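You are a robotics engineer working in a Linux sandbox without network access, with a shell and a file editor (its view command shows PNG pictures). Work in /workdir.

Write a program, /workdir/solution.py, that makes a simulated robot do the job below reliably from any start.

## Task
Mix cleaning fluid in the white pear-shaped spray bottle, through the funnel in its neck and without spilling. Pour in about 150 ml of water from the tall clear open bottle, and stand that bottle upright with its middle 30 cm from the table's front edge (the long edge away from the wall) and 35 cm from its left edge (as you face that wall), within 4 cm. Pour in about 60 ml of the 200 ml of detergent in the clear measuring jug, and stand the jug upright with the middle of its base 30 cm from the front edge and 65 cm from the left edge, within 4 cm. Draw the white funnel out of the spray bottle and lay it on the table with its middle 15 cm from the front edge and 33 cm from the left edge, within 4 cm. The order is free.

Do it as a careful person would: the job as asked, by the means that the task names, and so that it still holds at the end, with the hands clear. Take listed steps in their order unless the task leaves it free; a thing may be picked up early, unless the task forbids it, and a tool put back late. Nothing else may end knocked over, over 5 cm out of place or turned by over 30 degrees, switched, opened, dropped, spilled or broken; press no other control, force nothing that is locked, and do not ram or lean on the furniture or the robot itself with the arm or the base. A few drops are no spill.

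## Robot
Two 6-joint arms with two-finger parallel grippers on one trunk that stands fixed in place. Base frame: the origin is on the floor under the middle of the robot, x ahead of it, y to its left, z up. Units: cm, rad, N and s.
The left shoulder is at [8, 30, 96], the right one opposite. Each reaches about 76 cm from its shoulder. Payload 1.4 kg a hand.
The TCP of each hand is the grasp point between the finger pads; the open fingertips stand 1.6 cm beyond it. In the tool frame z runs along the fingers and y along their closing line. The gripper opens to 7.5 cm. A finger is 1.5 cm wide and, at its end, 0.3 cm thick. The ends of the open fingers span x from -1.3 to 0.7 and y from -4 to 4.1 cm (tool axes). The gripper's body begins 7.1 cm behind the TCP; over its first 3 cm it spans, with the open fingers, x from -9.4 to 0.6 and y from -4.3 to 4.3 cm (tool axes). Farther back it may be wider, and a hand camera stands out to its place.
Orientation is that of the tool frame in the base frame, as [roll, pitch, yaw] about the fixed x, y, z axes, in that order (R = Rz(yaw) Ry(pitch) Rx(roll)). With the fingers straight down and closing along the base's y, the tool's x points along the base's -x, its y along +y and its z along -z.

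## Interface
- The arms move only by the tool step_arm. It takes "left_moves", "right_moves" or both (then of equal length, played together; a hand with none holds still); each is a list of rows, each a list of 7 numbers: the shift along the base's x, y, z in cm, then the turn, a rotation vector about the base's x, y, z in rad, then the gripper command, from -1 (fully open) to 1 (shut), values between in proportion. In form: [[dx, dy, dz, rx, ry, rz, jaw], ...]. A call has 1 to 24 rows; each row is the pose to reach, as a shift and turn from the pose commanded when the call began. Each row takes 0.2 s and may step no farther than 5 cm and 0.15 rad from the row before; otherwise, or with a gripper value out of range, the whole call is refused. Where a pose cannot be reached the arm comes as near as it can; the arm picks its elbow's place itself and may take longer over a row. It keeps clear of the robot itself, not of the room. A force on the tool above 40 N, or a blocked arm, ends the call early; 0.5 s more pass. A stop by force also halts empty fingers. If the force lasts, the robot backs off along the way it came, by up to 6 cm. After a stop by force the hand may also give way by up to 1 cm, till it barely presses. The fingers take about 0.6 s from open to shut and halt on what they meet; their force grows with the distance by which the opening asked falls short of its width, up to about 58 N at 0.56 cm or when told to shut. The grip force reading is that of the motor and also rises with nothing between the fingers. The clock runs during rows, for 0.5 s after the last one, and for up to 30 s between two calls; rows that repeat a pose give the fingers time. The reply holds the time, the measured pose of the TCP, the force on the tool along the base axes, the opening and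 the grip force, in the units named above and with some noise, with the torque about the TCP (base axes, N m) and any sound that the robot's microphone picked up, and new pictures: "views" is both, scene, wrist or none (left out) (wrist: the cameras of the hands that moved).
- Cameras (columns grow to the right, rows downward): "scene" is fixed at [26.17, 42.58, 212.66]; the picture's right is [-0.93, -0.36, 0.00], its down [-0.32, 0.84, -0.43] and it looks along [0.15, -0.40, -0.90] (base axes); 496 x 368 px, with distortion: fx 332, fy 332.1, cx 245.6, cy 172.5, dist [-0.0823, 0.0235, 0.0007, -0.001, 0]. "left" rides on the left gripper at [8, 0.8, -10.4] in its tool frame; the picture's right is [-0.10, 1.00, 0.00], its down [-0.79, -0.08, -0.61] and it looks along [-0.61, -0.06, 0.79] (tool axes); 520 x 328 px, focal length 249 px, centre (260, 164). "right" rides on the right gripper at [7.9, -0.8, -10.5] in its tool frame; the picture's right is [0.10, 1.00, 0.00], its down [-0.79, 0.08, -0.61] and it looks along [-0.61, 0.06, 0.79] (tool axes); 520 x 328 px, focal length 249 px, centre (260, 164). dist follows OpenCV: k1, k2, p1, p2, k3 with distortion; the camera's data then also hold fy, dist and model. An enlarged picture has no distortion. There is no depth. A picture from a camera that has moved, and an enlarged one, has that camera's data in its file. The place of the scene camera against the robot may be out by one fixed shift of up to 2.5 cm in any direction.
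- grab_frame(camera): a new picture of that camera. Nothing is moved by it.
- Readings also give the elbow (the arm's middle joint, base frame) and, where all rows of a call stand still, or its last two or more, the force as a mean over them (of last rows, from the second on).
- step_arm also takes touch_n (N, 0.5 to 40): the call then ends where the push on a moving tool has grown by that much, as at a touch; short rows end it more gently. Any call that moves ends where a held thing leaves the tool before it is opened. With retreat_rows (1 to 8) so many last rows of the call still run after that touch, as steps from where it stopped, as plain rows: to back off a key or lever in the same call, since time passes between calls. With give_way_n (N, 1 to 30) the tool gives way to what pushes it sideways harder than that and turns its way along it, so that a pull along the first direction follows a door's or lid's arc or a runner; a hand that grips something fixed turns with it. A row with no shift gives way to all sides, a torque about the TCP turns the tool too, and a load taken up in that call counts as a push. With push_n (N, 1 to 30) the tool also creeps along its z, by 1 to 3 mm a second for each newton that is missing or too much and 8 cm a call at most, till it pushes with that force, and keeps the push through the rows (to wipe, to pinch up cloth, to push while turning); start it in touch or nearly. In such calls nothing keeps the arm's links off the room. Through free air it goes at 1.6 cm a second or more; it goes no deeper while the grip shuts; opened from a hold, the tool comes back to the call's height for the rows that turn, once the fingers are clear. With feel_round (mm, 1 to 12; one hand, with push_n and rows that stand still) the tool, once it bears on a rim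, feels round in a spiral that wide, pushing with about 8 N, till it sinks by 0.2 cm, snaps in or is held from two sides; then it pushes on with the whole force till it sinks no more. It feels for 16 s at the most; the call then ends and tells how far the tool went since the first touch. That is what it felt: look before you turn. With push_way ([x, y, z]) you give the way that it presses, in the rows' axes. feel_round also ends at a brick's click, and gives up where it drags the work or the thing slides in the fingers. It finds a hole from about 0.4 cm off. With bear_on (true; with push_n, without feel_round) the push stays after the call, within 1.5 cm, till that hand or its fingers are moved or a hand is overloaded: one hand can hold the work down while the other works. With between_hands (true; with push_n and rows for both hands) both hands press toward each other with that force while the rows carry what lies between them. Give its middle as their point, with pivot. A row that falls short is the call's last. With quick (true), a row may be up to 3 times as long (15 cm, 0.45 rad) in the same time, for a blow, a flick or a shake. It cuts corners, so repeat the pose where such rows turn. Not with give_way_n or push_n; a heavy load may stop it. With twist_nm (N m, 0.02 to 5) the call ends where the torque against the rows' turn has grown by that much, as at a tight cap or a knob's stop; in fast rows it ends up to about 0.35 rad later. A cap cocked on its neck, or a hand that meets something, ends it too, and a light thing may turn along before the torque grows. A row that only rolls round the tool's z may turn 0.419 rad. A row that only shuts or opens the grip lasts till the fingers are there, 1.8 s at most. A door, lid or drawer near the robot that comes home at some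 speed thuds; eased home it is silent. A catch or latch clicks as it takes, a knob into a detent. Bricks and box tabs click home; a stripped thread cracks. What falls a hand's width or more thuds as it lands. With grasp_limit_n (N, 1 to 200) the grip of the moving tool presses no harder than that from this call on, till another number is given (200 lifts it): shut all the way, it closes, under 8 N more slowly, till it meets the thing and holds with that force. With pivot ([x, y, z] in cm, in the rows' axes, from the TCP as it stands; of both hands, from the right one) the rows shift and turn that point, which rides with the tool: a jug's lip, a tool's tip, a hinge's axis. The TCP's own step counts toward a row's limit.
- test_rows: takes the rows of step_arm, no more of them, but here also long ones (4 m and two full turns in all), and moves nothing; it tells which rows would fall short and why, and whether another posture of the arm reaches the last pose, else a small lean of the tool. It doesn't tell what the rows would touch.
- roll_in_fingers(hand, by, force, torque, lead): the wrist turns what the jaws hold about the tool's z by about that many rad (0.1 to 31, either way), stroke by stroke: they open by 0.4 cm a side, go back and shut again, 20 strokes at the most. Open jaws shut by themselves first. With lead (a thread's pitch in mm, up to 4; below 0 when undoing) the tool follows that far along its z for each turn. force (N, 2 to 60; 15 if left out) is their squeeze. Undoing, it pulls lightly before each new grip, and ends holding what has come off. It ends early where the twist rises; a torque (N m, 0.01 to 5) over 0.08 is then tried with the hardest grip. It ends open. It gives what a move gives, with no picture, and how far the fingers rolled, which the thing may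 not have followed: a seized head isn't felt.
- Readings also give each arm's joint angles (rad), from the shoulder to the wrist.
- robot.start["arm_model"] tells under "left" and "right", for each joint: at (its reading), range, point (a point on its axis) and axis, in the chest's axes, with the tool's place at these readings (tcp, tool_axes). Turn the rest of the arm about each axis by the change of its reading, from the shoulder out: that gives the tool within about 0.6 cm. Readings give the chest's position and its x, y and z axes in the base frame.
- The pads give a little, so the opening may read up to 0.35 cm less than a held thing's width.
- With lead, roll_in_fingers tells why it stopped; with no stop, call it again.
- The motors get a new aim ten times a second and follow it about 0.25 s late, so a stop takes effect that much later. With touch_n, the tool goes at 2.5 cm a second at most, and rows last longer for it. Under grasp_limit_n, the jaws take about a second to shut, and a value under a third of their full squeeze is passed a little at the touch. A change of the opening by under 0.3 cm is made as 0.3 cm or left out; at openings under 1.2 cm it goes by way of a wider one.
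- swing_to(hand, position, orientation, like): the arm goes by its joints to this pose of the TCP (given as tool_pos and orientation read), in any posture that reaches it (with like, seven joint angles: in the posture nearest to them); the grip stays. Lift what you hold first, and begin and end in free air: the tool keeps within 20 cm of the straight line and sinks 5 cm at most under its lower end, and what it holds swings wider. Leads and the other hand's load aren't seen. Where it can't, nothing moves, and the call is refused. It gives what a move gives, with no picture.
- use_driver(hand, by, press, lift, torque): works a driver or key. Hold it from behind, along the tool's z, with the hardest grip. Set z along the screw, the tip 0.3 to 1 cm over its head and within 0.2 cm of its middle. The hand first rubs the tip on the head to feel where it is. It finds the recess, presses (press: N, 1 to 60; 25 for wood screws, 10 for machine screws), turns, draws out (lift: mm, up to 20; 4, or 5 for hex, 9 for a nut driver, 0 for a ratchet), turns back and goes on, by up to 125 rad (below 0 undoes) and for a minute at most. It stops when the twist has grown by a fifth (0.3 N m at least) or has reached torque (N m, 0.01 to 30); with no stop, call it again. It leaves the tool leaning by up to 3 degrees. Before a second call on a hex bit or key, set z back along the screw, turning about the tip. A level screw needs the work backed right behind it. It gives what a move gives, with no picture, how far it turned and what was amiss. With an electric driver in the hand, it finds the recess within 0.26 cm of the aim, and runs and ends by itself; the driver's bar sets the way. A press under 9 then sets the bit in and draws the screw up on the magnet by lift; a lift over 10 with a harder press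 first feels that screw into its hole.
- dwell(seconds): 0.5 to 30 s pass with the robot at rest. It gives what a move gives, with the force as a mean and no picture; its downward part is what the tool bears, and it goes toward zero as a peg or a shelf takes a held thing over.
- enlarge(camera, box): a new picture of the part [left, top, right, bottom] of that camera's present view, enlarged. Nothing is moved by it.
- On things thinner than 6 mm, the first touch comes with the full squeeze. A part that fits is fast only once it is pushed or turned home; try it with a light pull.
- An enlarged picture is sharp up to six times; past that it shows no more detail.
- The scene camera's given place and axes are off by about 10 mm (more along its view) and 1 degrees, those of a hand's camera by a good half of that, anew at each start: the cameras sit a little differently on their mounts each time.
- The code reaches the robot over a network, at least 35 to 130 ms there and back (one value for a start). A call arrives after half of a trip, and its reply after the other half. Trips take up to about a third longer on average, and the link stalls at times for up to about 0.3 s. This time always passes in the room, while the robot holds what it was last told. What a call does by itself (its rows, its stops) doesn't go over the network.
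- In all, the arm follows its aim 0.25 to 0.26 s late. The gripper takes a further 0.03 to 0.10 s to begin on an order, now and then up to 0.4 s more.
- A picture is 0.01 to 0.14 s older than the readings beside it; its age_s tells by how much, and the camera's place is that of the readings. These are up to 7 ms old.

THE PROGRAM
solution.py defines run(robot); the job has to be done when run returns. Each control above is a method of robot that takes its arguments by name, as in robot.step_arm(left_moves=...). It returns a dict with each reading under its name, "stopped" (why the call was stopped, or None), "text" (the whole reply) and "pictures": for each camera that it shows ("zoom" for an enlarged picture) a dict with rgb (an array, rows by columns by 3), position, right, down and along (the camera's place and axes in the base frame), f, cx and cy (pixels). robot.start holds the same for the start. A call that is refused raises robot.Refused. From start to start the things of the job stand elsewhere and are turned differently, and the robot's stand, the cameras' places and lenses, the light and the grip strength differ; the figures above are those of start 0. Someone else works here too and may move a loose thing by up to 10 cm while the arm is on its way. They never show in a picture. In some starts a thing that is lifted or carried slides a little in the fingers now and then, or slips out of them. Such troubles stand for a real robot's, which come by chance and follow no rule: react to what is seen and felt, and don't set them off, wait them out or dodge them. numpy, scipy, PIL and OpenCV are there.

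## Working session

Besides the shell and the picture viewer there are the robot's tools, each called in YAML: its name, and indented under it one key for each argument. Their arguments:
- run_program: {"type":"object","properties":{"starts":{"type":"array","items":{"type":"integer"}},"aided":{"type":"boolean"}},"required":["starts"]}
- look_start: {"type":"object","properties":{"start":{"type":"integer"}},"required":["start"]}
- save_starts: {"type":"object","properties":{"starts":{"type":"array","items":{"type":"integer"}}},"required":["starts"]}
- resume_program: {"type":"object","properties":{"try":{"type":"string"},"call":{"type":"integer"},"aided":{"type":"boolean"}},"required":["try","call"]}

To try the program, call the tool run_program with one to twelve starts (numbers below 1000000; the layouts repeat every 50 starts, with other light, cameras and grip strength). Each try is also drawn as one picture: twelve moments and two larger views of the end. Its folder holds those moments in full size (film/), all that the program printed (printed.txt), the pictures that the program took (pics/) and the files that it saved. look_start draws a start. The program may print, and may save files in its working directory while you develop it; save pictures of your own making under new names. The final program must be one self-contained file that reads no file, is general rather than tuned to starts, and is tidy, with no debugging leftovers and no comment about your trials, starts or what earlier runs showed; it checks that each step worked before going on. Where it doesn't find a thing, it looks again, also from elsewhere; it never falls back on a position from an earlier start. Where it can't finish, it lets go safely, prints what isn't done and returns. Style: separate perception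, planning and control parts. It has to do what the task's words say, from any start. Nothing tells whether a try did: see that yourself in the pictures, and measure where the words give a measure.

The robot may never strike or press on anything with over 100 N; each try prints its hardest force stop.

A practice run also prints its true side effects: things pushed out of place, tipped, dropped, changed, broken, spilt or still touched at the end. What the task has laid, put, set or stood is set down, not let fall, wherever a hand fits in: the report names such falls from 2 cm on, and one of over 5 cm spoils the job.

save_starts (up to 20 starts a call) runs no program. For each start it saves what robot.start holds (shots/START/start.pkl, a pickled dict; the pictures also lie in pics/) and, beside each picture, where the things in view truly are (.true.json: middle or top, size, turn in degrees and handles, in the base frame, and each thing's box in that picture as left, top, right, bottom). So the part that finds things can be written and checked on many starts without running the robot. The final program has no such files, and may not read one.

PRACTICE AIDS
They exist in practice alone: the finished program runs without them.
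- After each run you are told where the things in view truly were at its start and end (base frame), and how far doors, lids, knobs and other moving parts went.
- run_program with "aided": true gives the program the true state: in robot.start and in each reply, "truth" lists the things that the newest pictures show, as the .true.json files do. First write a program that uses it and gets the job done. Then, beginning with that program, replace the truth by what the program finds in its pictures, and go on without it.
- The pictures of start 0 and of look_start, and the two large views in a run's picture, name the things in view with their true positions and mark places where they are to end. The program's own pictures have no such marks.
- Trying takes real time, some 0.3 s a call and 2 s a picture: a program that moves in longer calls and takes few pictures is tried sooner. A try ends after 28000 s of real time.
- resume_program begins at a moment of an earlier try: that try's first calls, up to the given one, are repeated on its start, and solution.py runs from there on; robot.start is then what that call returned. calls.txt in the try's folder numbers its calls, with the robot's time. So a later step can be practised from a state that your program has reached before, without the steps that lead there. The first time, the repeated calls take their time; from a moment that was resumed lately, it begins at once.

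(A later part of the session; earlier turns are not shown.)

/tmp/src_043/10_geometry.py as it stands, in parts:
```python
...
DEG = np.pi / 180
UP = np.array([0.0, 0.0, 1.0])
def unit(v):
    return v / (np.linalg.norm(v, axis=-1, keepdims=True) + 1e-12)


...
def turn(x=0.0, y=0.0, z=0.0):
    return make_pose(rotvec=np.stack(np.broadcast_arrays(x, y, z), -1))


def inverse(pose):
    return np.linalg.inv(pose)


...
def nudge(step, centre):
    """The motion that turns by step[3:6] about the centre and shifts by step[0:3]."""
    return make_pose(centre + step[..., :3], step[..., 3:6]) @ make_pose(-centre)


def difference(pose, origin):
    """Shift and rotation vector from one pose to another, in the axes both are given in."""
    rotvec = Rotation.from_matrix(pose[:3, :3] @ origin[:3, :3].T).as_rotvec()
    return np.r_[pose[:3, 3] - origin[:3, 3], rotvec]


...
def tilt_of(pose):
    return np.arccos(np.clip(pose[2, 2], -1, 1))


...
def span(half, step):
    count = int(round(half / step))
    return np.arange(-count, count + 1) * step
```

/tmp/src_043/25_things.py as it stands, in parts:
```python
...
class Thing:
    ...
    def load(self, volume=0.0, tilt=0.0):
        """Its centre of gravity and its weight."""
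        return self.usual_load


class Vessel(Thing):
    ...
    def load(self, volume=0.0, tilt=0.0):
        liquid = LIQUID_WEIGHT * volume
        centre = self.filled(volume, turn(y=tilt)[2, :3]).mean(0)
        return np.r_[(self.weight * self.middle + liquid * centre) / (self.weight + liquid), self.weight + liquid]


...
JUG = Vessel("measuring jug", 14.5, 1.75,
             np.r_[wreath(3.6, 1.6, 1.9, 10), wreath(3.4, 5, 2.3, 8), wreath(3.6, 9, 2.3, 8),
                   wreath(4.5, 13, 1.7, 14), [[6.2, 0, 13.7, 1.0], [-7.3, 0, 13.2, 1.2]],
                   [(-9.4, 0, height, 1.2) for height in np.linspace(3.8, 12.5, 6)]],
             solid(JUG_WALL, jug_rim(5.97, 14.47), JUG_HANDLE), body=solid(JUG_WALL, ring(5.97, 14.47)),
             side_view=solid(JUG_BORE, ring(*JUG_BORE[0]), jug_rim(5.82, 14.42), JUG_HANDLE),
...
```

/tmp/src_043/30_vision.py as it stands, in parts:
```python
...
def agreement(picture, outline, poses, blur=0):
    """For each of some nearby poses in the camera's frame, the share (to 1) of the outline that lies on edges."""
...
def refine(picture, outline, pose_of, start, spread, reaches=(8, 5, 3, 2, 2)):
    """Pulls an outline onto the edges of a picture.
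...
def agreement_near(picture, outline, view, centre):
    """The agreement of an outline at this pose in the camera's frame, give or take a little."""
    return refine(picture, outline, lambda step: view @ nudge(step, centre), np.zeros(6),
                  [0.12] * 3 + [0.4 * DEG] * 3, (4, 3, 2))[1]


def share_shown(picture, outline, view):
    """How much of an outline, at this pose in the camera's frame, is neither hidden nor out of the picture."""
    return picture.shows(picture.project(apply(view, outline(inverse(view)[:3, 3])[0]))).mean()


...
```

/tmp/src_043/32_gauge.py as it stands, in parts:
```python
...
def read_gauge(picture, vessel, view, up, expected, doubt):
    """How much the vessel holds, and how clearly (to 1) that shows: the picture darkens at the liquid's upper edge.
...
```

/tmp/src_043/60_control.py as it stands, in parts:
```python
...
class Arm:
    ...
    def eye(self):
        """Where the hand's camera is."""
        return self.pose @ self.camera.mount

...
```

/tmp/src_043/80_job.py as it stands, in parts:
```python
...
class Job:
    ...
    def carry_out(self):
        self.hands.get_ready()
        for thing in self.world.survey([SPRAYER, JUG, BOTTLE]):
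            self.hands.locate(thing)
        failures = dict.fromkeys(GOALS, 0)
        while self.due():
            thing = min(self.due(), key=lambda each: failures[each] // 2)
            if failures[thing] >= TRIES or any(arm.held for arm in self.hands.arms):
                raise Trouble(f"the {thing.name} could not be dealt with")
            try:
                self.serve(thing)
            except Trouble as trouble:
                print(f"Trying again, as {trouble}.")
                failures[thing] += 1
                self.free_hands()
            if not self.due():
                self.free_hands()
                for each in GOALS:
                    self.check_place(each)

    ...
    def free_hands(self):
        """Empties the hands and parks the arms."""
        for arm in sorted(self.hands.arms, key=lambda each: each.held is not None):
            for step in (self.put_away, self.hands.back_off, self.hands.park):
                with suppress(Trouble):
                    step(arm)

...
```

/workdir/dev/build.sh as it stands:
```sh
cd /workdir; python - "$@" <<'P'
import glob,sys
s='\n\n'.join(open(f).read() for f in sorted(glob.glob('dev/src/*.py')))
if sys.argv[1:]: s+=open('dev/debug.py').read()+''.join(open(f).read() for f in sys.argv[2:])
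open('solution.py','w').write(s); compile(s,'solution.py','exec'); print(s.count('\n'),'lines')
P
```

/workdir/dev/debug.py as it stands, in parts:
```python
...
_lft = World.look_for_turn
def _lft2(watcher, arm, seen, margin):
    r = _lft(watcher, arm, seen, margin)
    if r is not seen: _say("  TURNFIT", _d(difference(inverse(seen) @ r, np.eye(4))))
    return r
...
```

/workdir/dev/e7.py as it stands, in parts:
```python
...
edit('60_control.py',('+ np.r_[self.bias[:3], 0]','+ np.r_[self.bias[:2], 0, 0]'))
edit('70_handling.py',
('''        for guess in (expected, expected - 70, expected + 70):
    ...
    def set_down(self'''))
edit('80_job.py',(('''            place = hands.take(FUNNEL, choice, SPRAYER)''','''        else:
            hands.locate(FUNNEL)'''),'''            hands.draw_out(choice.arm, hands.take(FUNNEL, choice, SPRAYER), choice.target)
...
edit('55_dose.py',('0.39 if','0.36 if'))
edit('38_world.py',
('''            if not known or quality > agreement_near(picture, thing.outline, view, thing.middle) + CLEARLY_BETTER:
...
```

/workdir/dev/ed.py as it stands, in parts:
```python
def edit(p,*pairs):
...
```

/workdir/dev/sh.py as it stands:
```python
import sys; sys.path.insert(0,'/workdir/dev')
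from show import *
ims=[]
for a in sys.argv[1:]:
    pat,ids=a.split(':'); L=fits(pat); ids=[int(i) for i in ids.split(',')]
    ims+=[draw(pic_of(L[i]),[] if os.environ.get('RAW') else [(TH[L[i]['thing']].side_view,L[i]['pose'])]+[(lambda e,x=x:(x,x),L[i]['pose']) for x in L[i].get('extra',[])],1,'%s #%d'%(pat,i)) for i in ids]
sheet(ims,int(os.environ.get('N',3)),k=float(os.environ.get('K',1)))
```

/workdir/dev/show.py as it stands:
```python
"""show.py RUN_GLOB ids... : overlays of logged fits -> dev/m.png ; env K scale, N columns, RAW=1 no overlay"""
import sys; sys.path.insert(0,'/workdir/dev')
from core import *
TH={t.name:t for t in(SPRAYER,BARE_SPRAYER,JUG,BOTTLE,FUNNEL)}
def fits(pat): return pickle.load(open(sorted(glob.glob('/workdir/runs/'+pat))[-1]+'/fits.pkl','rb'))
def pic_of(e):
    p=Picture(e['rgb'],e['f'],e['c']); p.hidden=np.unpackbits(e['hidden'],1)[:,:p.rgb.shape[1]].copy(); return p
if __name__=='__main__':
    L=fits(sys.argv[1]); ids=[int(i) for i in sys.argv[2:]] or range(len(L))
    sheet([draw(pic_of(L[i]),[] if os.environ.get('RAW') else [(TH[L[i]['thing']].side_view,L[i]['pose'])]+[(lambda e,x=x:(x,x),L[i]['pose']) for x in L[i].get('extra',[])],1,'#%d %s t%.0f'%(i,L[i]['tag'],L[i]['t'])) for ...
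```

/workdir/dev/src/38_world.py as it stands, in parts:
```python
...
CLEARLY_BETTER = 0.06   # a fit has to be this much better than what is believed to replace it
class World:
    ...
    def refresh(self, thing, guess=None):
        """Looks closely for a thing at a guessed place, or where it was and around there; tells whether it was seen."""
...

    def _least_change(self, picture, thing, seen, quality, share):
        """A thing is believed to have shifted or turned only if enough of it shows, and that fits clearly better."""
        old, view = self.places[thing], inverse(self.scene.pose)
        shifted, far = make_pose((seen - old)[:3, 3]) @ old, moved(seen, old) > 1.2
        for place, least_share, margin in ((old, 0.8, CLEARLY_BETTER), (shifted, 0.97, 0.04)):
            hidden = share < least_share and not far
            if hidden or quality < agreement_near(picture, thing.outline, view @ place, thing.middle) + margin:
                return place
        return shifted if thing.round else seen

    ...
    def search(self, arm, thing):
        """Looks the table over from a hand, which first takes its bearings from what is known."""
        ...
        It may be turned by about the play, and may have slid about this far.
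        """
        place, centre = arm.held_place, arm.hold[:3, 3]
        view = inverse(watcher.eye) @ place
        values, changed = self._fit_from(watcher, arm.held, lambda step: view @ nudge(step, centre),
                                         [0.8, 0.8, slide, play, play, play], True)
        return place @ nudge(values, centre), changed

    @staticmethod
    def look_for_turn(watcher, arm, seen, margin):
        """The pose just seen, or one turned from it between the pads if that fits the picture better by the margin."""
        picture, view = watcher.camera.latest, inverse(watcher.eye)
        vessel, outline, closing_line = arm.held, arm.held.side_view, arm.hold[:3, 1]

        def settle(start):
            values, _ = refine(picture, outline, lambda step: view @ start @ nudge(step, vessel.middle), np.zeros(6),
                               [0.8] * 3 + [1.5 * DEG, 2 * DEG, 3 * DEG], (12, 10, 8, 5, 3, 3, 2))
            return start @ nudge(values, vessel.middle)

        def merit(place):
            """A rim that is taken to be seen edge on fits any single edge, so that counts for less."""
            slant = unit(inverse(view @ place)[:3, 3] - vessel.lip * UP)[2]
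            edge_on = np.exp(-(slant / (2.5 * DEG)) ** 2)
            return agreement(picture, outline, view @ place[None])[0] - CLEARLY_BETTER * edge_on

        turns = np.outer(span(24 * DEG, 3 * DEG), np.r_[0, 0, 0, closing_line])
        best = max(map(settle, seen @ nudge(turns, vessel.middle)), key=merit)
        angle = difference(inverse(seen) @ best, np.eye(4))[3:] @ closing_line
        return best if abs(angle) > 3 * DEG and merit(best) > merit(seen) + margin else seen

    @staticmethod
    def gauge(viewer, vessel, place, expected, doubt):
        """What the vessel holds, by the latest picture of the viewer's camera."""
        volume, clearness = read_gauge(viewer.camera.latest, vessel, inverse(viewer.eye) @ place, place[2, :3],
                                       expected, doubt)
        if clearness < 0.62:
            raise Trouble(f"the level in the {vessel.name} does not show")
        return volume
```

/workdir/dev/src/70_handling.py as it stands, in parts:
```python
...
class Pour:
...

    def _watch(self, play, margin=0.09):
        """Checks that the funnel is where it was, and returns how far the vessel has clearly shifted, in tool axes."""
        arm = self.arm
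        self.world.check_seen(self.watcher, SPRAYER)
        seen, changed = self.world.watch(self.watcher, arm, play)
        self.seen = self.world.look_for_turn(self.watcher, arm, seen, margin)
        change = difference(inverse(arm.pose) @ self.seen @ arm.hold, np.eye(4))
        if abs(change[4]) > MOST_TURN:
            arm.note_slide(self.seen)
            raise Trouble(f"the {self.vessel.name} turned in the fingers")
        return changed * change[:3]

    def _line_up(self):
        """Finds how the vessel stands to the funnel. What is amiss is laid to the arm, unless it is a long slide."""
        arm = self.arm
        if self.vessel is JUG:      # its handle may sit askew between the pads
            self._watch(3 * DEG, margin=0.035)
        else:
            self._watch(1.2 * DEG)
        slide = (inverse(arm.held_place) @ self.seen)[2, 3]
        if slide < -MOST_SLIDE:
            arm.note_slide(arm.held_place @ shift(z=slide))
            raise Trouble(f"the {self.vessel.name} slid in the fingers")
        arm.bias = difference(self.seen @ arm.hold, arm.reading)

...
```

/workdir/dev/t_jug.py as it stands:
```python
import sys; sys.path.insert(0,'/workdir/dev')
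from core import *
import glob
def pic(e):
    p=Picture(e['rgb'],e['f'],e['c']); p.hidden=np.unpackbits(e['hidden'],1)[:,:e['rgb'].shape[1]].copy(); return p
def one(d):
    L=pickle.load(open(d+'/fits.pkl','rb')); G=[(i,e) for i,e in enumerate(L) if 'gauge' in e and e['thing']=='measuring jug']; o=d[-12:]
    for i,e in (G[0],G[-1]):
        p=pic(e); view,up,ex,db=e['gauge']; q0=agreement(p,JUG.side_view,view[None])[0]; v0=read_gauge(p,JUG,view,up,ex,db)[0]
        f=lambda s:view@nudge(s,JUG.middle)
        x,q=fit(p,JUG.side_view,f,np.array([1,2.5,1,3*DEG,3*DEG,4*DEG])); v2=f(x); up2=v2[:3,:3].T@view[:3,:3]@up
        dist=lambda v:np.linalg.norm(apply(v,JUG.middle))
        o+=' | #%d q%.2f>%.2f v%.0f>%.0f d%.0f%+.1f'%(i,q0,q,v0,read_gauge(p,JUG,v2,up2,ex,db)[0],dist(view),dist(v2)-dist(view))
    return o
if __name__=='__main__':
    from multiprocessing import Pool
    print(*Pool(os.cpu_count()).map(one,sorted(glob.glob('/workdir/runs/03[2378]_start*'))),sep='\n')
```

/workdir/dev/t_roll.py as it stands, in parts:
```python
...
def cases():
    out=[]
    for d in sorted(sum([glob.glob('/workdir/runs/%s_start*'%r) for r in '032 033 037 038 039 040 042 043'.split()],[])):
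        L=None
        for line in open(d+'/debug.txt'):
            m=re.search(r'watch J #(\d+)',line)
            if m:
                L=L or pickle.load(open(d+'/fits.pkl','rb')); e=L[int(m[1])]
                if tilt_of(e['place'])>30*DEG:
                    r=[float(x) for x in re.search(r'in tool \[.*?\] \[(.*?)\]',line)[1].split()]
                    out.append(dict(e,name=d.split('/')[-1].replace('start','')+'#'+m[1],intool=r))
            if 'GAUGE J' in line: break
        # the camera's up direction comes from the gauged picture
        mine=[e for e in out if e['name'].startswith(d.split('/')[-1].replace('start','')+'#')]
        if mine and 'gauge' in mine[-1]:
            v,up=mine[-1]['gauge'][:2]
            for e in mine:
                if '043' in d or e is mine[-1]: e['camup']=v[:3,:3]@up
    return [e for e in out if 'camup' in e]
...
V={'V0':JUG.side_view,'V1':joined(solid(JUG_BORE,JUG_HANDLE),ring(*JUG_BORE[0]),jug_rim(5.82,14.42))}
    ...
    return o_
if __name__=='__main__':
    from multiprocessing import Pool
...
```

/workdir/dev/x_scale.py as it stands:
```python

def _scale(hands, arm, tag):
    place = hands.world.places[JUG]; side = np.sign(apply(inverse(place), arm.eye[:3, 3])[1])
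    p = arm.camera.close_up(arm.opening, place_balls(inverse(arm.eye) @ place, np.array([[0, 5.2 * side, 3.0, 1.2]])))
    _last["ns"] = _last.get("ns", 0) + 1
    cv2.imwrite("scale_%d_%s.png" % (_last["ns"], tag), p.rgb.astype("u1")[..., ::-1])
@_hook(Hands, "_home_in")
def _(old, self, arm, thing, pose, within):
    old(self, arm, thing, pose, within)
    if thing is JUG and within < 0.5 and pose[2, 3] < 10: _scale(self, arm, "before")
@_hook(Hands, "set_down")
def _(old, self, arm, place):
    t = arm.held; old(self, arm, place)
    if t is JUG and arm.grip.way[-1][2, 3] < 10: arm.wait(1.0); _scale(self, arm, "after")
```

View /workdir/dev/m.png

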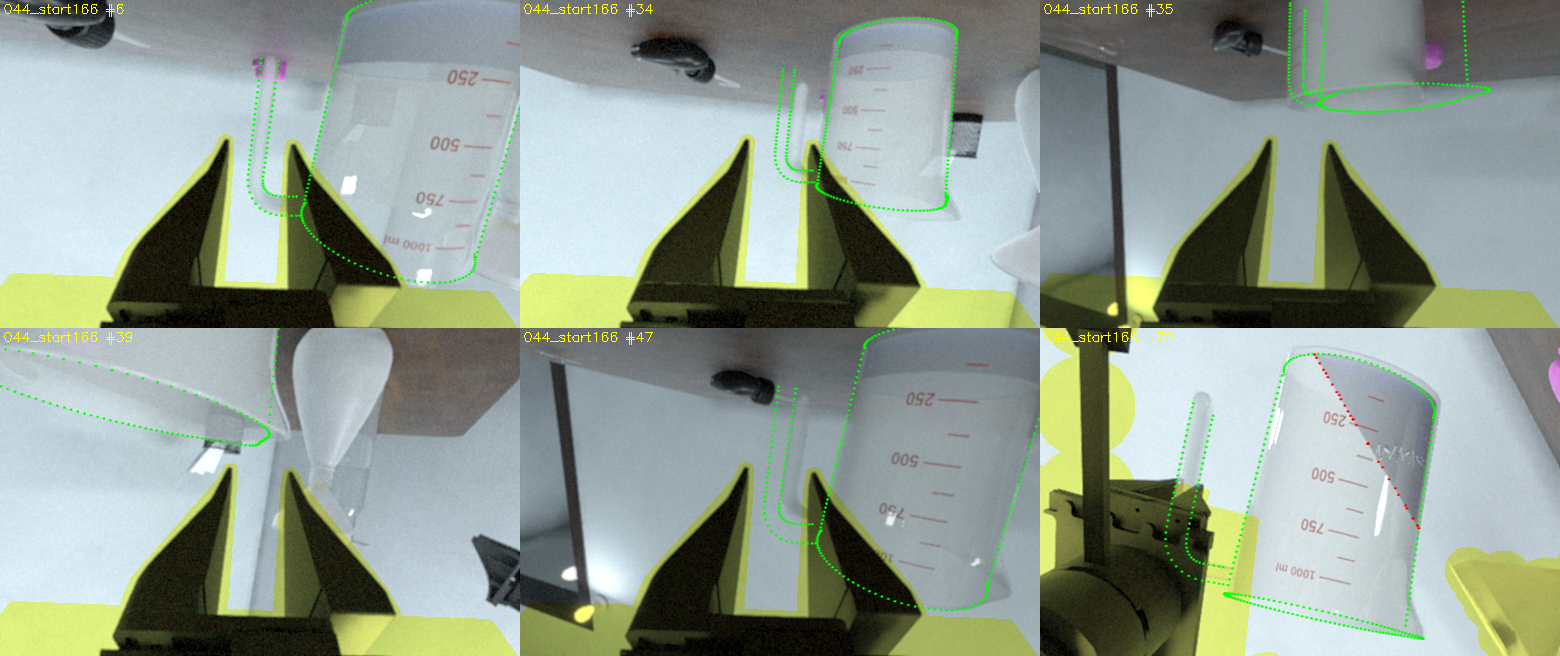

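```bash
cd /workdir/dev; cat > t_roll6.py <<'E'
from t_roll import *
SP=np.r_[0.8,0.8,0.8,1.5*DEG,2*DEG,3*DEG]
def series(d):
    L=pickle.load(open(d+'/fits.pkl','rb')); out=[]; T=JUG
    for line in open(d+'/debug.txt'):
        if 'stance' in line: out.append(None)
        m=re.search(r'watch J #(\d+)',line)
        if not m: continue
        e=L[int(m[1])]
        if tilt_of(e['place'])<30*DEG: continue
        r=float(re.search(r'in tool \[.*?\] \[(.*?)\]',line)[1].split()[1])
        p=pic(e); view=e['pose']; V=[view]
        for a in span(24*DEG,3*DEG)-r*DEG:
            start=view@nudge(np.r_[0,0,0,a,0,0],T.middle)
            x,_=refine(p,T.side_view,lambda s:start@nudge(s,T.middle),np.zeros(6),SP,(12,10,8,5,3,3,2))
            V.append(start@nudge(x,T.middle))
        R=np.array([[agreement(p,T.side_view,v[None])[0], np.arcsin(unit(inverse(v)[:3,3]-T.lip*UP)[2])/DEG, r+difference(inverse(view)@v,np.eye(4))[3]/DEG, np.nan] for v in V])
        if 'gauge' in e:
            g,up,ex,db=e['gauge']
            for i in np.argsort(-R[:,0]):
                if R[i,0]<R[:,0].max()-.14 and i: continue
                same=[j for j in range(len(R)) if np.isfinite(R[j,3]) and abs(R[j,2]-R[i,2])<.25 and abs(R[j,0]-R[i,0])<.02]
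                R[i,3]=R[same[0],3] if same else read_gauge(p,JUG,V[i],V[i][:3,:3].T@g[:3,:3]@up,ex,db)[0]
        out.append((int(m[1]),R))
    return d.split('/')[-1].replace('start',''),out
if __name__=='__main__':
    from multiprocessing import Pool
    D=sorted(sum([glob.glob('/workdir/runs/%s_start*'%r) for r in '032 037 038 040 042 043 044'.split()],[]))
    pickle.dump(Pool(2).map(series,D,1),open('/tmp/roll6.pkl','wb'))
E
time python t_roll6.py; cd ..; N=2 python dev/sh.py 044_start166:33,53; cut -c1-170 runs/044_start123/debug.txt | grep -v "move right" | grep -B8 -A12 TROUBLE | head -50
```

```text
  8.1   scene: S q0.84 [ 20.93 -48.52] yaw 90 
  8.1   scene: J q0.91 [ 13.05 -72.21] yaw 170 
  8.1   scene: W q0.70 [ 19.73 -27.59] yaw 0 
  8.1 plan handle the measuring jug right cost 5.8 [ 53.6 -30.9 105.2] az38 pitch34
 17.7 sight right J #0 q0.63/0.63/0.18 surprise 3.03 bias [2.6 0.6 0.3] [-1.3 -1.4  0.4]
 22.7 sight right J #1 q0.64/0.64/0.63 surprise 0.21 bias [2.4 0.6 0.2] [-1.4 -1.4  0.5]
 26.7 sight right J #2 q0.55/0.55/0.56 surprise 0.35 bias [2.6 0.9 0.3] [-1.5 -1.6  0.4]
 32.5 shut right J 0.7 [ 53.7 -31.  105.1] az37 pitch35 off [-0.1  0.1 -0.1] [0.8 0.4 0. ] trim [ 0.   0.  -0.6] [-0.3  0.6  0.1]
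 35.3 TROUBLE the measuring jug slipped in the right hand
 36.3   text: ['stopped in row 1 (right hand): the held thing left the tool; the commanded pose is now the measured one']
 36.3 STAY lead [-0.1 -0.6  2.9] [-0.1  0.3 -1. ] joints [-0.246, 0.236, 0.0, 1.332, 0.833, 0.827, -0.489] cmd [-0.26  0.27  1.16  0.97  0.74 -0.49] [-0.2, 0.0, -0.2] [-0
 37.1 TROUBLE the right arm stopped: stopped in row 1 (right hand): the held thing left the tool; the commanded pose is now the measured one
 39.9   scene: J q0.90 [ 14.53 -73.27] yaw 165 MOVED [ 1.5 -1.9  0. ] [ 0.  0. -4.] #3
 39.9 plan handle the measuring jug right cost 5.1 [ 54.8 -32.2 105.2] az34 pitch34
 45.7 sight right J #4 q0.66/0.66/0.65 surprise 0.51 bias [2.7 1.3 0. ] [-1.4 -1.8  0. ]
 49.8 sight right J #5 q0.55/0.55/0.54 surprise 0.32 bias [2.6 1.5 0.2] [-1.1 -2.  -0.1]
 55.5 shut right J 0.68 [ 55.1 -32.  105. ] az37 pitch34 off [-0.1 -0.  -0.2] [ 0.1 -0.1  0.1] trim [ 0.1 -0.  -0.2] [-0.3  0.   0.2]
 58.3 drop -0.5 foot believed 95.8 true [95.6, 110.8] #6
 68.8 let go right [ 50.3 -32.8 105. ] az-23 pitch34 miss [ 0.2 -0.   0.3] [-0.1 -0.7  0.2] trim [ 0. -0. -0.] [-0.  0.  0.] [91.9, 107.4]
 70.8    sprang [ 0.1 -0.1  0.1] [-0.  -0.2 -0.1]
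 72.5   scene: J q0.90 [ 16.41 -73.73] yaw 99 MOVED [ 0.9 -0.5  0. ] [ 0.   0.  -8.2] #7
 72.5 plan handle the measuring jug right cost 1.7 [ 55.  -37.2 100.7] az9 pitch19
 75.4 sight right J #8 q0.69/0.69/0.65 surprise 0.14 bias [2.7 1.4 0.3] [-1.2 -2.1  0. ]
 79.0 sight right J #9 q0.66/0.66/0.64 surprise 0.24 bias [2.6 1.3 0.4] [-0.4 -1.7 -0.2]
real	8m38.604s
user	17m3.091s
sys	0m1.495s
```

View /workdir/dev/m.png

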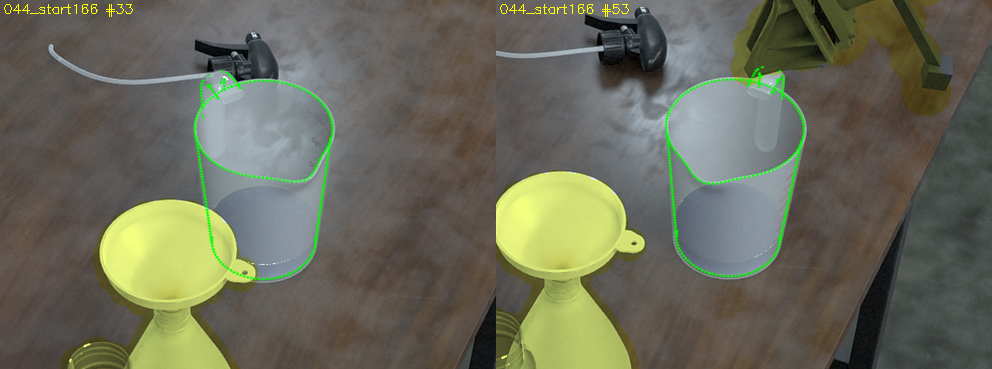

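```bash
cd /workdir/dev; cat > t_roll7.py <<'E'
import pickle,numpy as np,sys
S=pickle.load(open('/tmp/roll6.pkl','rb'))
def pick(R,pen,marg,w,keep):
    m=R[:,0]-pen*np.exp(-(R[:,1]/2.5)**2)-marg*(1-np.exp(-(R[:,2]/w)**2)); m[0]+=keep
    return m.argmax()
for par in [(0.06,.05,3,.01),(0.03,.05,3,.01),(0.03,.04,3,.01),(0,.05,3,.01)]:
    F=[];big=0;n=0
    for d,out in S:
        G=[x[1] for x in out if x and np.isfinite(x[1][0,3])]
        if G: F.append(G[0][pick(G[0],*par),3])
        for R in G[1:]: n+=1; big+=abs(R[pick(R,*par),2])>2
    F=np.array(F); print(par,'first %.1f+-%.1f'%(np.nanmean(F),np.nanstd(F)),np.sort(F)[[0,1,2,-3,-2,-1]].round(),'later looks turned >2deg',big,'of',n)
par=(0.03,.04,3,.01)
for d,out in S:
    o=[];show=False
    for x in out:
        if not x: o.append('/'); continue
        R=x[1]; j=pick(R,*par); ch=abs(R[j,2]-R[0,2])>1.5 or (np.isfinite(R[0,3]) and abs(R[j,2])>2); show|=ch
        o.append(('%+.0f>%+.0f:%.0f>%.0f'%(R[0,2],R[j,2],R[0,3],R[j,3]) if ch else '%.0f'%R[j,3]).replace(':nan>nan','').replace('nan','.'))
    if show: print(d,' '.join(o))
E
python t_roll7.py; python - <<'E'
from t_jug import *
e=pickle.load(open('/workdir/runs/044_start166/fits.pkl','rb'))[33]; p=pic(e); v=e['pose']
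print(share_shown(p,JUG.outline,v),[round(agreement_near(p,JUG.outline,v@turn(z=a*DEG),JUG.middle),2) for a in (-20,-10,-5,0,5,10,20)])
E
```

```text
(0.06, 0.05, 3, 0.01) first 202.3+-4.3 [192. 193. 193. 209. 211. 212.] later looks turned >2deg 52 of 295
(0.03, 0.05, 3, 0.01) first 202.2+-4.7 [185. 192. 193. 209. 211. 212.] later looks turned >2deg 44 of 295
(0.03, 0.04, 3, 0.01) first 202.4+-4.3 [192. 193. 193. 209. 211. 212.] later looks turned >2deg 50 of 295
(0, 0.05, 3, 0.01) first 202.0+-4.8 [185. 192. 193. 209. 211. 212.] later looks turned >2deg 42 of 295
032_21 / / 202 / -2>+0:166>175 -0>+2:157>164 -0>+3:151>161 -0>+3:145>154
032_28 / / / +7>+7:206>206 197 186 167 155 148 / / / /
032_29 / / / +0>+3:199>205 -1>+1:176>179 -1>+1:163>165 -1>-2:148>144 -1>+1:141>143
032_33 / / 199 179 161 +2>-0:162>152 +2>+0:140>134
032_35 / / +6>-0:230>205 -0>-6:202>183 -1>-6:181>165 -1>-5:175>159 -0>-6:170>154
037_103 / / -2>-2:206>206 197 179 161 152 148
037_106 / / +5>+2:204>195 184 168 153 144
037_115 / / / +3>+3:207>207 +2>+2:186>186 +3>+3:168>168 +3>+3:158>158 +2>+2:150>150
038_118 / / +5>+5:197>197 +3>+3:184>184 +2>+2:170>170 +2>+2:151>151 +2>+2:141>141 +2>+2:136>136
038_123 / / +4>+4:206>206 190 -2>+1:172>178 -1>+3:156>169 -1>+1:152>158 -1>-2:149>144
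038_124 / / -3>+1:201>204 183 173 156 146 143
038_125 / / +3>-0:202>192 191 176 157 149 141
038_61 / / / +3>+3:204>204 186 167 149 143 /
038_78 / / / +7>+20:175>211 -0>+12:182>209 -1>+16:171>198 -1>+15:159>187 -1>+17:141>169 +1>+20:119>153 +0>+23:102>144
040_17 / . / +3>+3:205>205 189 172 156 149
040_20 / +3>+16 / 202 187 170 153 147 142
040_9 / +3>-9 / 202 188 172 153 147 141
042_157 / / +9>+9:202>202 195 182 166 148 142
042_163 / / +3>+3:202>202 179 160 150 144
042_169 / / +9>+3:237>207 -2>-6:211>195 -2>-6:195>180 -2>-6:185>171 -2>-6:178>165
042_171 / / +3>+3:205>205 182 166 154 147
042_179 / / +0>-2:202>195 166 150 -0>-2:148>145 -0>-2:145>142
042_182 / / +7>+7:195>195 +4>+3:178>178 +4>+4:166>166 +4>+4:147>147 +4>+4:137>137
042_78 / / +6>+6:212>212 203 +2>+7:174>190 +2>+7:168>185 +1>+10 / +2>+2:176>176 176 170 158 +2>+2:152>152
043_160 / +2>+0 . 202 191 173 154 149 150
043_181 / +4>-1 +2>-4 +0>-6:234>205 +1>-6:195>171 +0>-6:165>144
043_78 / . . 204 199 185 161 +2>+2:151>151 +3>+5:143>149
044_120 / +2>-1 . 200 187 174 154 143
044_123 / . -2>+1 207 196 180 165 155 -1>+1:144>149
044_166 / . . 207 189 164 -1>+6:157>173 151 -1>+6:144>161 -1>+9:133>157 -1>+9:129>153 +1>+17
044_181 / +4>-1 +3>-0 +0>-3:218>205 -0>-3:192>183 -0>-3:170>162 +0>-3:162>155 -3>-3:148>148
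044_185 / . . -1>-2:208>203 187 -1>-2:169>167 159 -1>-2:149>146
044_219 / +9>+2 . 206 197 178 164 151 146
044_35 / . +4>-1 204 188 +4>-0:184>171 +4>-0:156>144 137
0.875 [np.float64(0.69), np.float64(0.69), np.float64(0.72), np.float64(0.78), np.float64(0.73), np.float64(0.64), np.float64(0.62)]
```

```bash
cd /workdir/dev; cat > t_roll8.py <<'E'
import pickle,numpy as np,itertools
S=pickle.load(open('/tmp/roll6.pkl','rb'))
def pick(R,pen,marg,w,keep):
    m=R[:,0]-pen*np.exp(-(R[:,1]/2.5)**2)-marg*(1-np.exp(-(R[:,2]/w)**2)); m[0]+=keep
    return m.argmax()
D=dict(S); rows=[]
need=[('032_35',50,0),('042_169',40,3),('043_181',7,-1),('043_181',9,-4),('044_35',15,-1),('044_35',21,0),('044_35',23,0),('044_181',7,-1),('044_181',9,0),('044_219',7,2),('044_166',28,9),('044_166',30,9),('042_78',58,7),('042_78',60,7)]+[('044_166',i,6) for i in (20,22,24,26)]
for par in itertools.product((0,.015,.03,.05),(.02,.035,.05,.07),(2,3,4),(0,.015,.03)):
    J=[];F=[]
    for d,out in S:
        G=[x[1] for x in out if x and np.isfinite(x[1][0,3])]
        if G: F.append(G[0][pick(G[0],*par),3])
        if d in('038_78','042_78','044_166') or not G: continue
        t=np.array([R[pick(R,*par),2] for R in G[d<'043':]]); J+=list(t-np.median(t))
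    ok=''.join('?' if i not in dict(x for x in D[d] if x) else 'x.'[int(abs((R:=dict(x for x in D[d] if x)[i])[pick(R,*par),2]-t)<1.6)] for d,i,t in need)
    rows.append((ok[:14].count('x'),np.std(J),par,int((np.abs(J)>1.5).sum()),np.nanstd(F),ok))
for r in sorted(rows)[:14]: print(r[0],'%.2f'%r[1],r[2],r[3],'%.1f'%r[4],r[5])
print()
for r in sorted(rows,key=lambda r:(r[5].count('x'),r[1]))[:6]: print(r[0],'%.2f'%r[1],r[2],r[3],'%.1f'%r[4],r[5])
for i in (20,22,24,26): R=dict(x for x in D['044_166'] if x)[i]; print(R[0].round(2),R[np.where(R[:,2]>3,R[:,0],0).argmax()].round(2))
E
python t_roll8.py
```

```text
0 0.34 (0.05, 0.05, 2, 0.03) 6 4.6 ..............xxxx
0 0.36 (0.05, 0.07, 2, 0.03) 4 4.6 ..............xxxx
0 0.39 (0.03, 0.07, 2, 0.03) 6 4.6 ..............xxxx
0 0.39 (0.015, 0.05, 3, 0.015) 4 4.6 ..............xxxx
0 0.40 (0.05, 0.07, 3, 0.015) 4 4.7 ..............xxxx
0 0.40 (0.015, 0.05, 2, 0.03) 8 4.6 ..............xxxx
0 0.40 (0.03, 0.05, 2, 0.03) 8 4.6 ..............xxxx
0 0.41 (0.03, 0.035, 2, 0.03) 8 3.9 ..............xxxx
0 0.41 (0.03, 0.05, 3, 0.015) 4 4.6 ..............xxxx
0 0.42 (0.05, 0.035, 2, 0.03) 8 3.9 ..............xxxx
0 0.42 (0, 0.07, 2, 0.015) 4 4.8 ..............xxxx
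0 0.42 (0.015, 0.07, 2, 0.015) 4 4.8 ..............xxxx
0 0.42 (0.03, 0.07, 2, 0.015) 4 4.8 ..............xxxx
0 0.42 (0.05, 0.07, 2, 0.015) 4 4.7 ..............xxxx

0 0.50 (0.03, 0.02, 2, 0.015) 6 3.9 ..................
0 0.53 (0.03, 0.035, 2, 0) 7 4.3 ..................
0 0.54 (0.03, 0.02, 3, 0.015) 8 3.9 ..................
0 0.58 (0.05, 0.035, 2, 0) 8 4.3 ..................
0 0.59 (0.05, 0.02, 2, 0.015) 10 4.0 ..................
0 0.59 (0.03, 0.035, 3, 0) 11 4.3 ..................
[  0.64   2.89  -0.9  164.1 ] [  0.68  -2.14   4.09 176.18]
[  0.64   2.79  -0.7  156.86] [  0.69  -1.94   3.98 167.98]
[  0.65   2.73  -0.5  150.57] [  0.68  -3.44   5.76 164.77]
[  0.64   2.78  -0.7  144.38] [  0.68  -2.01   4.06 156.81]
```

```bash
cd /workdir/dev; python - <<'E'
from ed import edit
s=open('src/38_world.py').read()
a=s.index("    @staticmethod\n    def look_for_turn"); b=s.index("    @staticmethod\n    def gauge")
edit('38_world.py',(s[a:b],'''    @staticmethod
    def look_for_turn(watcher, arm, seen):
        """The pose just seen, or one that is turned from it between the pads and likelier by the same picture."""
        picture, view, expected = watcher.camera.latest, inverse(watcher.eye), arm.held_place
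        vessel, outline, closing_line = arm.held, arm.held.side_view, arm.hold[:3, 1]

        def turn_of(place):
            return difference(inverse(expected) @ place, np.eye(4))[3:] @ closing_line

        def settle(start):
            values, _ = refine(picture, outline, lambda step: view @ start @ nudge(step, vessel.middle), np.zeros(6),
                               [0.8] * 3 + [1.5 * DEG, 2 * DEG, 3 * DEG], (12, 10, 8, 5, 3, 3, 2))
            return start @ nudge(values, vessel.middle)

        def merit(place):
            """A turn has to show clearly, and a rim that is taken to be seen edge on fits any single edge."""
            slant = unit(inverse(view @ place)[:3, 3] - vessel.lip * UP)[2]
            unturned, edge_on = np.exp(-np.square([turn_of(place) / (2 * DEG), slant / (2.5 * DEG)]))
            return agreement(picture, outline, view @ place[None])[0] + 0.02 * unturned - 0.03 * edge_on

        turns = np.outer(span(24 * DEG, 3 * DEG) - turn_of(seen), np.r_[0, 0, 0, closing_line])
        best = max(map(settle, seen @ nudge(turns, vessel.middle)), key=merit)
        return best if merit(best) > merit(seen) + (0.015 if vessel is JUG else 0.09) else seen

'''),
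('''        for place, least_share, margin in ((old, 0.8, CLEARLY_BETTER), (shifted, 0.97, 0.04)):
            hidden = share < least_share and not far
            if hidden or quality < agreement_near(picture, thing.outline, view @ place, thing.middle) + margin:
                return place
''','''        if share < 0.8 and not far:
            return old
        for place, margin in ((old, CLEARLY_BETTER), (shifted, 0.04 if far or share > 0.97 else 0.08)):
            if quality < agreement_near(picture, thing.outline, view @ place, thing.middle) + margin:
                return place
'''),
('''    def _least_change(''','''    def look_afresh(self):
        """Takes the things to be just as they show, however little that differs from what was believed."""
        for thing, place in list(self.places.items()):
            self.refresh(thing, place)

    def _least_change('''))
edit('70_handling.py',
("    def _watch(self, play, margin=0.09):","    def _watch(self, play):"),
("look_for_turn(self.watcher, arm, seen, margin)","look_for_turn(self.watcher, arm, seen)"),
("""        if self.vessel is JUG:      # its handle may sit askew between the pads
            self._watch(3 * DEG, margin=0.035)
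        else:
            self._watch(1.2 * DEG)
""","""        self._watch((3 if self.vessel is JUG else 1.2) * DEG)
"""))
edit('80_job.py',("""                failures[thing] += 1
                self.free_hands()
""","""                failures[thing] += 1
                self.free_hands()
                self.world.look_afresh()
"""))
E
sed -i 's/def _lft2(watcher, arm, seen, margin)/def _lft2(watcher, arm, seen)/; s/_lft(watcher, arm, seen, margin)/_lft(watcher, arm, seen)/' debug.py
awk 'length>120' src/*.py; cat src/60_control.py
```

```text
# ----------------------------------------------------------------------------------------------
# Control: one arm
# ----------------------------------------------------------------------------------------------


class Link:
    """Passes calls on to the robot and keeps its newest readings, since a hand at rest still creeps."""

    def __init__(self, robot):
        self.robot = robot
        self.start, self.readings = robot.start, dict(robot.start)

    def call(self, control, **arguments):
        try:
            reply = getattr(self.robot, control)(**arguments)
        except self.robot.Refused as refusal:
            raise Trouble(f"the robot refused {control}: {refusal}") from None
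        self.readings.update(reply)
        return reply


class Arm:
    """One arm. Its joints are soft, so every command leads its goal by what the load will pull it down."""

    ROW_SHIFT, ROW_TURN, ROW_WEIGHT = 3.2, 0.11, 0.9    # the most that one row changes at full pace
    ROWS = 23
    MOST_TRIM = np.array([2.0] * 3 + [0.07] * 3)
    MOST_FRICTION = 25.0

    def __init__(self, link, side):
        self.link, self.side = link, side
        self.camera = HandCamera(link, side)
        self.bias = np.zeros(6)                 # shift and turn of the hand, from its reading to its place
        self.sighted_at = None                  # the reading at which the bias was last found
        self.held = self.grip = None            # the thing in the fingers, and how it was taken
        self.hold = None                        # the tool's pose in that thing's frame
        self.lost = None                        # the thing that has just slipped out of them
        self.load = np.zeros(4)                 # centre of gravity in the tool's frame, and weight
        self.trim = np.zeros(6)                 # what is added to the commands against friction
        self.friction = 1.0                     # how far it has been seen to trail, beyond its droop
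        self.by_joints = False                  # whether this load is carried by swings instead of rows
        self.kept_back = []                     # commands that go out with the next ones
        self.jaw = -1.0
        self.goal = self.sent = self.reading    # what the arm should read, and what it was told for that

    @property
    def reading(self):
        return reading_pose(self.link.readings, self.side)

    @property
    def opening(self):
        return self.link.readings[self.side + "_gripper_width"]

    @property
    def firm(self):
        """Whether the fingers have the held thing by the part that they took."""
        return bool(self.held) and self.opening > self.grip.widths[0]

    def to_place(self, readings):
        return nudge(self.bias, readings[..., :3, 3]) @ readings

    def to_reading(self, poses):
        return nudge(-self.bias, poses[..., :3, 3]) @ poses

    @property
    def pose(self):
        """Where the tool is."""
        return self.to_place(self.reading)

    @property
    def aim(self):
        """Where the tool is meant to be."""
        return self.to_place(self.goal)

    @property
    def eye(self):
        """Where the hand's camera is."""
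        return self.pose @ self.camera.mount

    @property
    def held_place(self):
        return self.pose @ inverse(self.hold)

    def balls(self, pose=None):
        pose = self.pose if pose is None else pose
        links = arm_balls(self.side, joints_for(self.side, self.to_reading(pose))[0]) + np.r_[self.bias[:2], 0, 0]
        return np.r_[place_balls(pose, hand_balls(self.opening)), links]

    def _lead(self, readings, loads):
        """The commands for these goals, kept just inside of what the joints can do."""
        joints, _ = joints_for(self.side, nudge(self.trim, readings[..., :3, 3]) @ readings)
        joints = np.clip(joints - sag(self.side, joints, loads), *(JOINT_RANGES + [0.015, -0.015]).T)
        joints[..., 2] = np.maximum(joints[..., 2], ELBOW_KINK + 0.2)
        return skeleton(self.side, joints)[2]

    def _send(self, commands, **options):
        """Splits the commands into rows and calls that the robot accepts."""
        commands, self.kept_back = [self.sent, *self.kept_back, *commands], []
        poses = [pose for start, end in zip(commands, commands[1:]) for pose in between(start, end, 4.8, 0.14)]
        while poses:
            count = 3 if self.by_joints else self.ROWS
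            part, poses = poses[:count], poses[count:]
            if not self.by_joints:
                self._step(part, **options)
            if self.by_joints:
                self._swing(part[-1])

    def _step(self, commands, **options):
        """Sends rows. Under a heavy load, a last one takes back the part of the lead that friction holds anyway.

        An arm with much play may count as blocked by its droop alone. If nothing is in its way, it goes on by swings.
        """
        end, (joints, _), firm = commands[-1], joints_for(self.side, commands[-1]), self.firm
        sinks = np.linalg.norm(droop(self.side, joints, self.load))
        slack = min(sinks + self.friction - MOST_LEAD, 2.0)
        commands = commands + [skeleton(self.side, joints + slack * SINKING)[2]] * bool(slack > 0)
        rows = [[*map(float, difference(command, self.sent)), float(self.jaw)] for command in commands]
        reply = self.link.call("step_arm", **{self.side + "_moves": rows}, **options)
        self.sent = commands[-1]
        stop = reply.get("stopped") or "out of reach" * ("out of reach" in reply["text"])
        if sinks > 1.5 and "blocked" in stop and self._hangs_free(end, sinks + 4):
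            self.by_joints, stop = True, ""
        elif sinks > 2.5 and not stop:
            self.friction = np.clip(moved(end, self.reading) - sinks, self.friction, 1.7)
        self._check(stop, firm)

    def _swing(self, command):
        """A short swing. The robot is not known to tell a blocked one, so it is checked here."""
        firm = self.firm
        stop = self._swing_to(command).get("stopped")
        self._check(stop or "something is in its way" * (not self._hangs_free(command, 3)), firm)

    def _swing_to(self, command):
        reply = self.link.call("swing_to", hand=self.side, position=command[:3, 3].tolist(),
                               orientation=Rotation.from_matrix(command[:3, :3]).as_euler("xyz").tolist(),
                               like=self.link.readings[self.side + "_joint angles"])
        self.sent = command
        return reply

    def _hangs_free(self, command, lower):
        """Whether the force is only friction's, and the tool is between its command and this far under its droop."""
        sunk = droop(self.side, joints_for(self.side, command)[0], self.load)
        miss = (self.reading - command)[:3, 3] - sunk
        push = np.linalg.norm(self.link.readings[self.side + "_ft_force"])
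        return push < self.MOST_FRICTION and np.hypot(*miss[:2]) < 2.5 and -lower < miss[2] < 1.5 - sunk[2]

    def _check(self, stop, was_firm):
        """Ends what is being done if the arm has stopped or the held thing has slipped."""
        thing = self.held
        if thing and self.opening < 0.7 * self.grip.widths[0]:
            self.lost, self.held, self.load, self.by_joints = thing, None, np.zeros(4), False
        if stop:
            self._stay()
        if thing is not self.held or was_firm and not self.firm:
            raise Trouble(f"the {thing.name} slipped in the {self.side} hand")
        if stop:
            raise Stopped(f"the {self.side} arm stopped: {stop}")

    def _stay(self):
        """Rows count from the commanded pose, which a stop leaves unknown; this sets it anew where the hand is."""
        self.goal, self.sent, self.trim = self.reading, self.reading, np.zeros(6)
        with suppress(Trouble):
            self._swing_to(self._lead(self.goal, self.load))

    def move(self, poses, pace=1.0, loads=None, trimmed=False, pause=0):
        """Goes straight through these poses, easing in and out, while the load changes to those given.

        With a pause of some rows, the move is kept back, so that the next one follows it without delay.
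        """
        self.trim = self.trim * trimmed
        knots = np.concatenate([[self.goal], self.to_reading(np.reshape(poses, (-1, 4, 4)))])
        loads = np.r_[[self.load], np.broadcast_to(self.load if loads is None else loads, (len(knots) - 1, 4))]
        steps = np.array([difference(end, start) for start, end in zip(knots, knots[1:])])
        efforts = np.max([np.linalg.norm(steps[:, :3], axis=1) / self.ROW_SHIFT,
                          np.linalg.norm(steps[:, 3:], axis=1) / self.ROW_TURN,
                          np.abs(np.diff(loads[:, 3])) / self.ROW_WEIGHT], 0)
        times = np.r_[0, np.cumsum(efforts / pace + 1e-3)]
        calls = int(np.ceil(times[-1] / (self.ROWS - 2)))
        count = min(int(np.ceil(times[-1] / calls)) + 2, self.ROWS)
        speeds = np.tile(np.minimum(np.minimum(np.arange(count), np.arange(count)[::-1]) + 1, 3), calls)
        moments = np.minimum(np.cumsum(speeds) / speeds.sum(), 1) * times[-1]
        for part in moments.reshape(calls, count):
            values = np.stack([np.interp(part, times, column) for column in np.c_[knots[:, :3, 3], loads].T], -1)
            goals = make_pose(values[:, :3], Slerp(times, Rotation.from_matrix(knots[:, :3, :3]))(part).as_rotvec())
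            if joints_for(self.side, goals)[1].min() < -0.12:
                raise Trouble(f"the {self.side} arm does not reach that far")
            self.goal, self.load = goals[-1], values[-1, 3:]
            self.kept_back += list(self._lead(goals, values[:, 3:]))
            if not pause:
                self._send([])
        self.kept_back += self.kept_back[-1:] * pause

    def settle(self, within=0.25):
        """Makes up for what friction has left between the tool and its goal."""
        for _ in range(3):
            miss = difference(self.goal, self.reading)
            if np.linalg.norm(miss[:3]) + 5 * np.linalg.norm(miss[3:]) < within:
                return
            if np.linalg.norm(miss[:3]) > 3.5:
                raise Trouble(f"something holds the {self.side} hand back")
            self.trim = np.clip(self.trim + miss, -self.MOST_TRIM, self.MOST_TRIM)
            self._send(between(self.sent, self._lead(self.goal, self.load)))

    def wait(self, seconds):
        self.link.call("dwell", seconds=seconds)

    def set_opening(self, opening):
        """The fingers take this opening during the next move."""
        self.jaw = 1 - 2 * opening / FULL_OPENING

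    def shut(self, thing, grip, place):
        self.set_opening(0)
        self._send([self.sent] * 3, grasp_limit_n=grip.force)
        if not grip.widths[0] < self.opening < grip.widths[1]:
            raise Trouble(f"the fingers missed the {thing.name}")
        self.held, self.grip, self.hold = thing, grip, inverse(place) @ self.pose

    def note_slide(self, place):
        """Takes from a seen pose of the held thing as much as can come from its sliding between the pads."""
        change = difference(inverse(self.pose) @ place @ self.hold, np.eye(4)) * [1, 0, 1, 0, 1, 0]
        change[4] *= abs(change[4]) > 5 * DEG
        self.hold = self.hold @ inverse(make_pose(change[:3], change[3:]))

    def let_go(self, opening):
        self.held = None
        self.set_opening(opening)
        with suppress(Trouble):
            self._send([self.sent] * 2)
        if self.opening < opening - 0.8:
            self._send([self.sent] * 2)

    def burden(self, volume=0.0, tilt=0.0):
        """The load that the held thing makes."""
        return place_balls(inverse(self.hold), self.held.load(volume, tilt)[None])[0]

    def grip_with(self, hold):
        """The grip, put right for a thing that has come to lie like this in the fingers."""
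        return self.grip._replace(way=hold @ inverse(self.grip.way[-1]) @ self.grip.way)
```

```bash
cd /workdir; bash dev/build.sh dev dev/x_scale.py
```

```text
2435 lines
```

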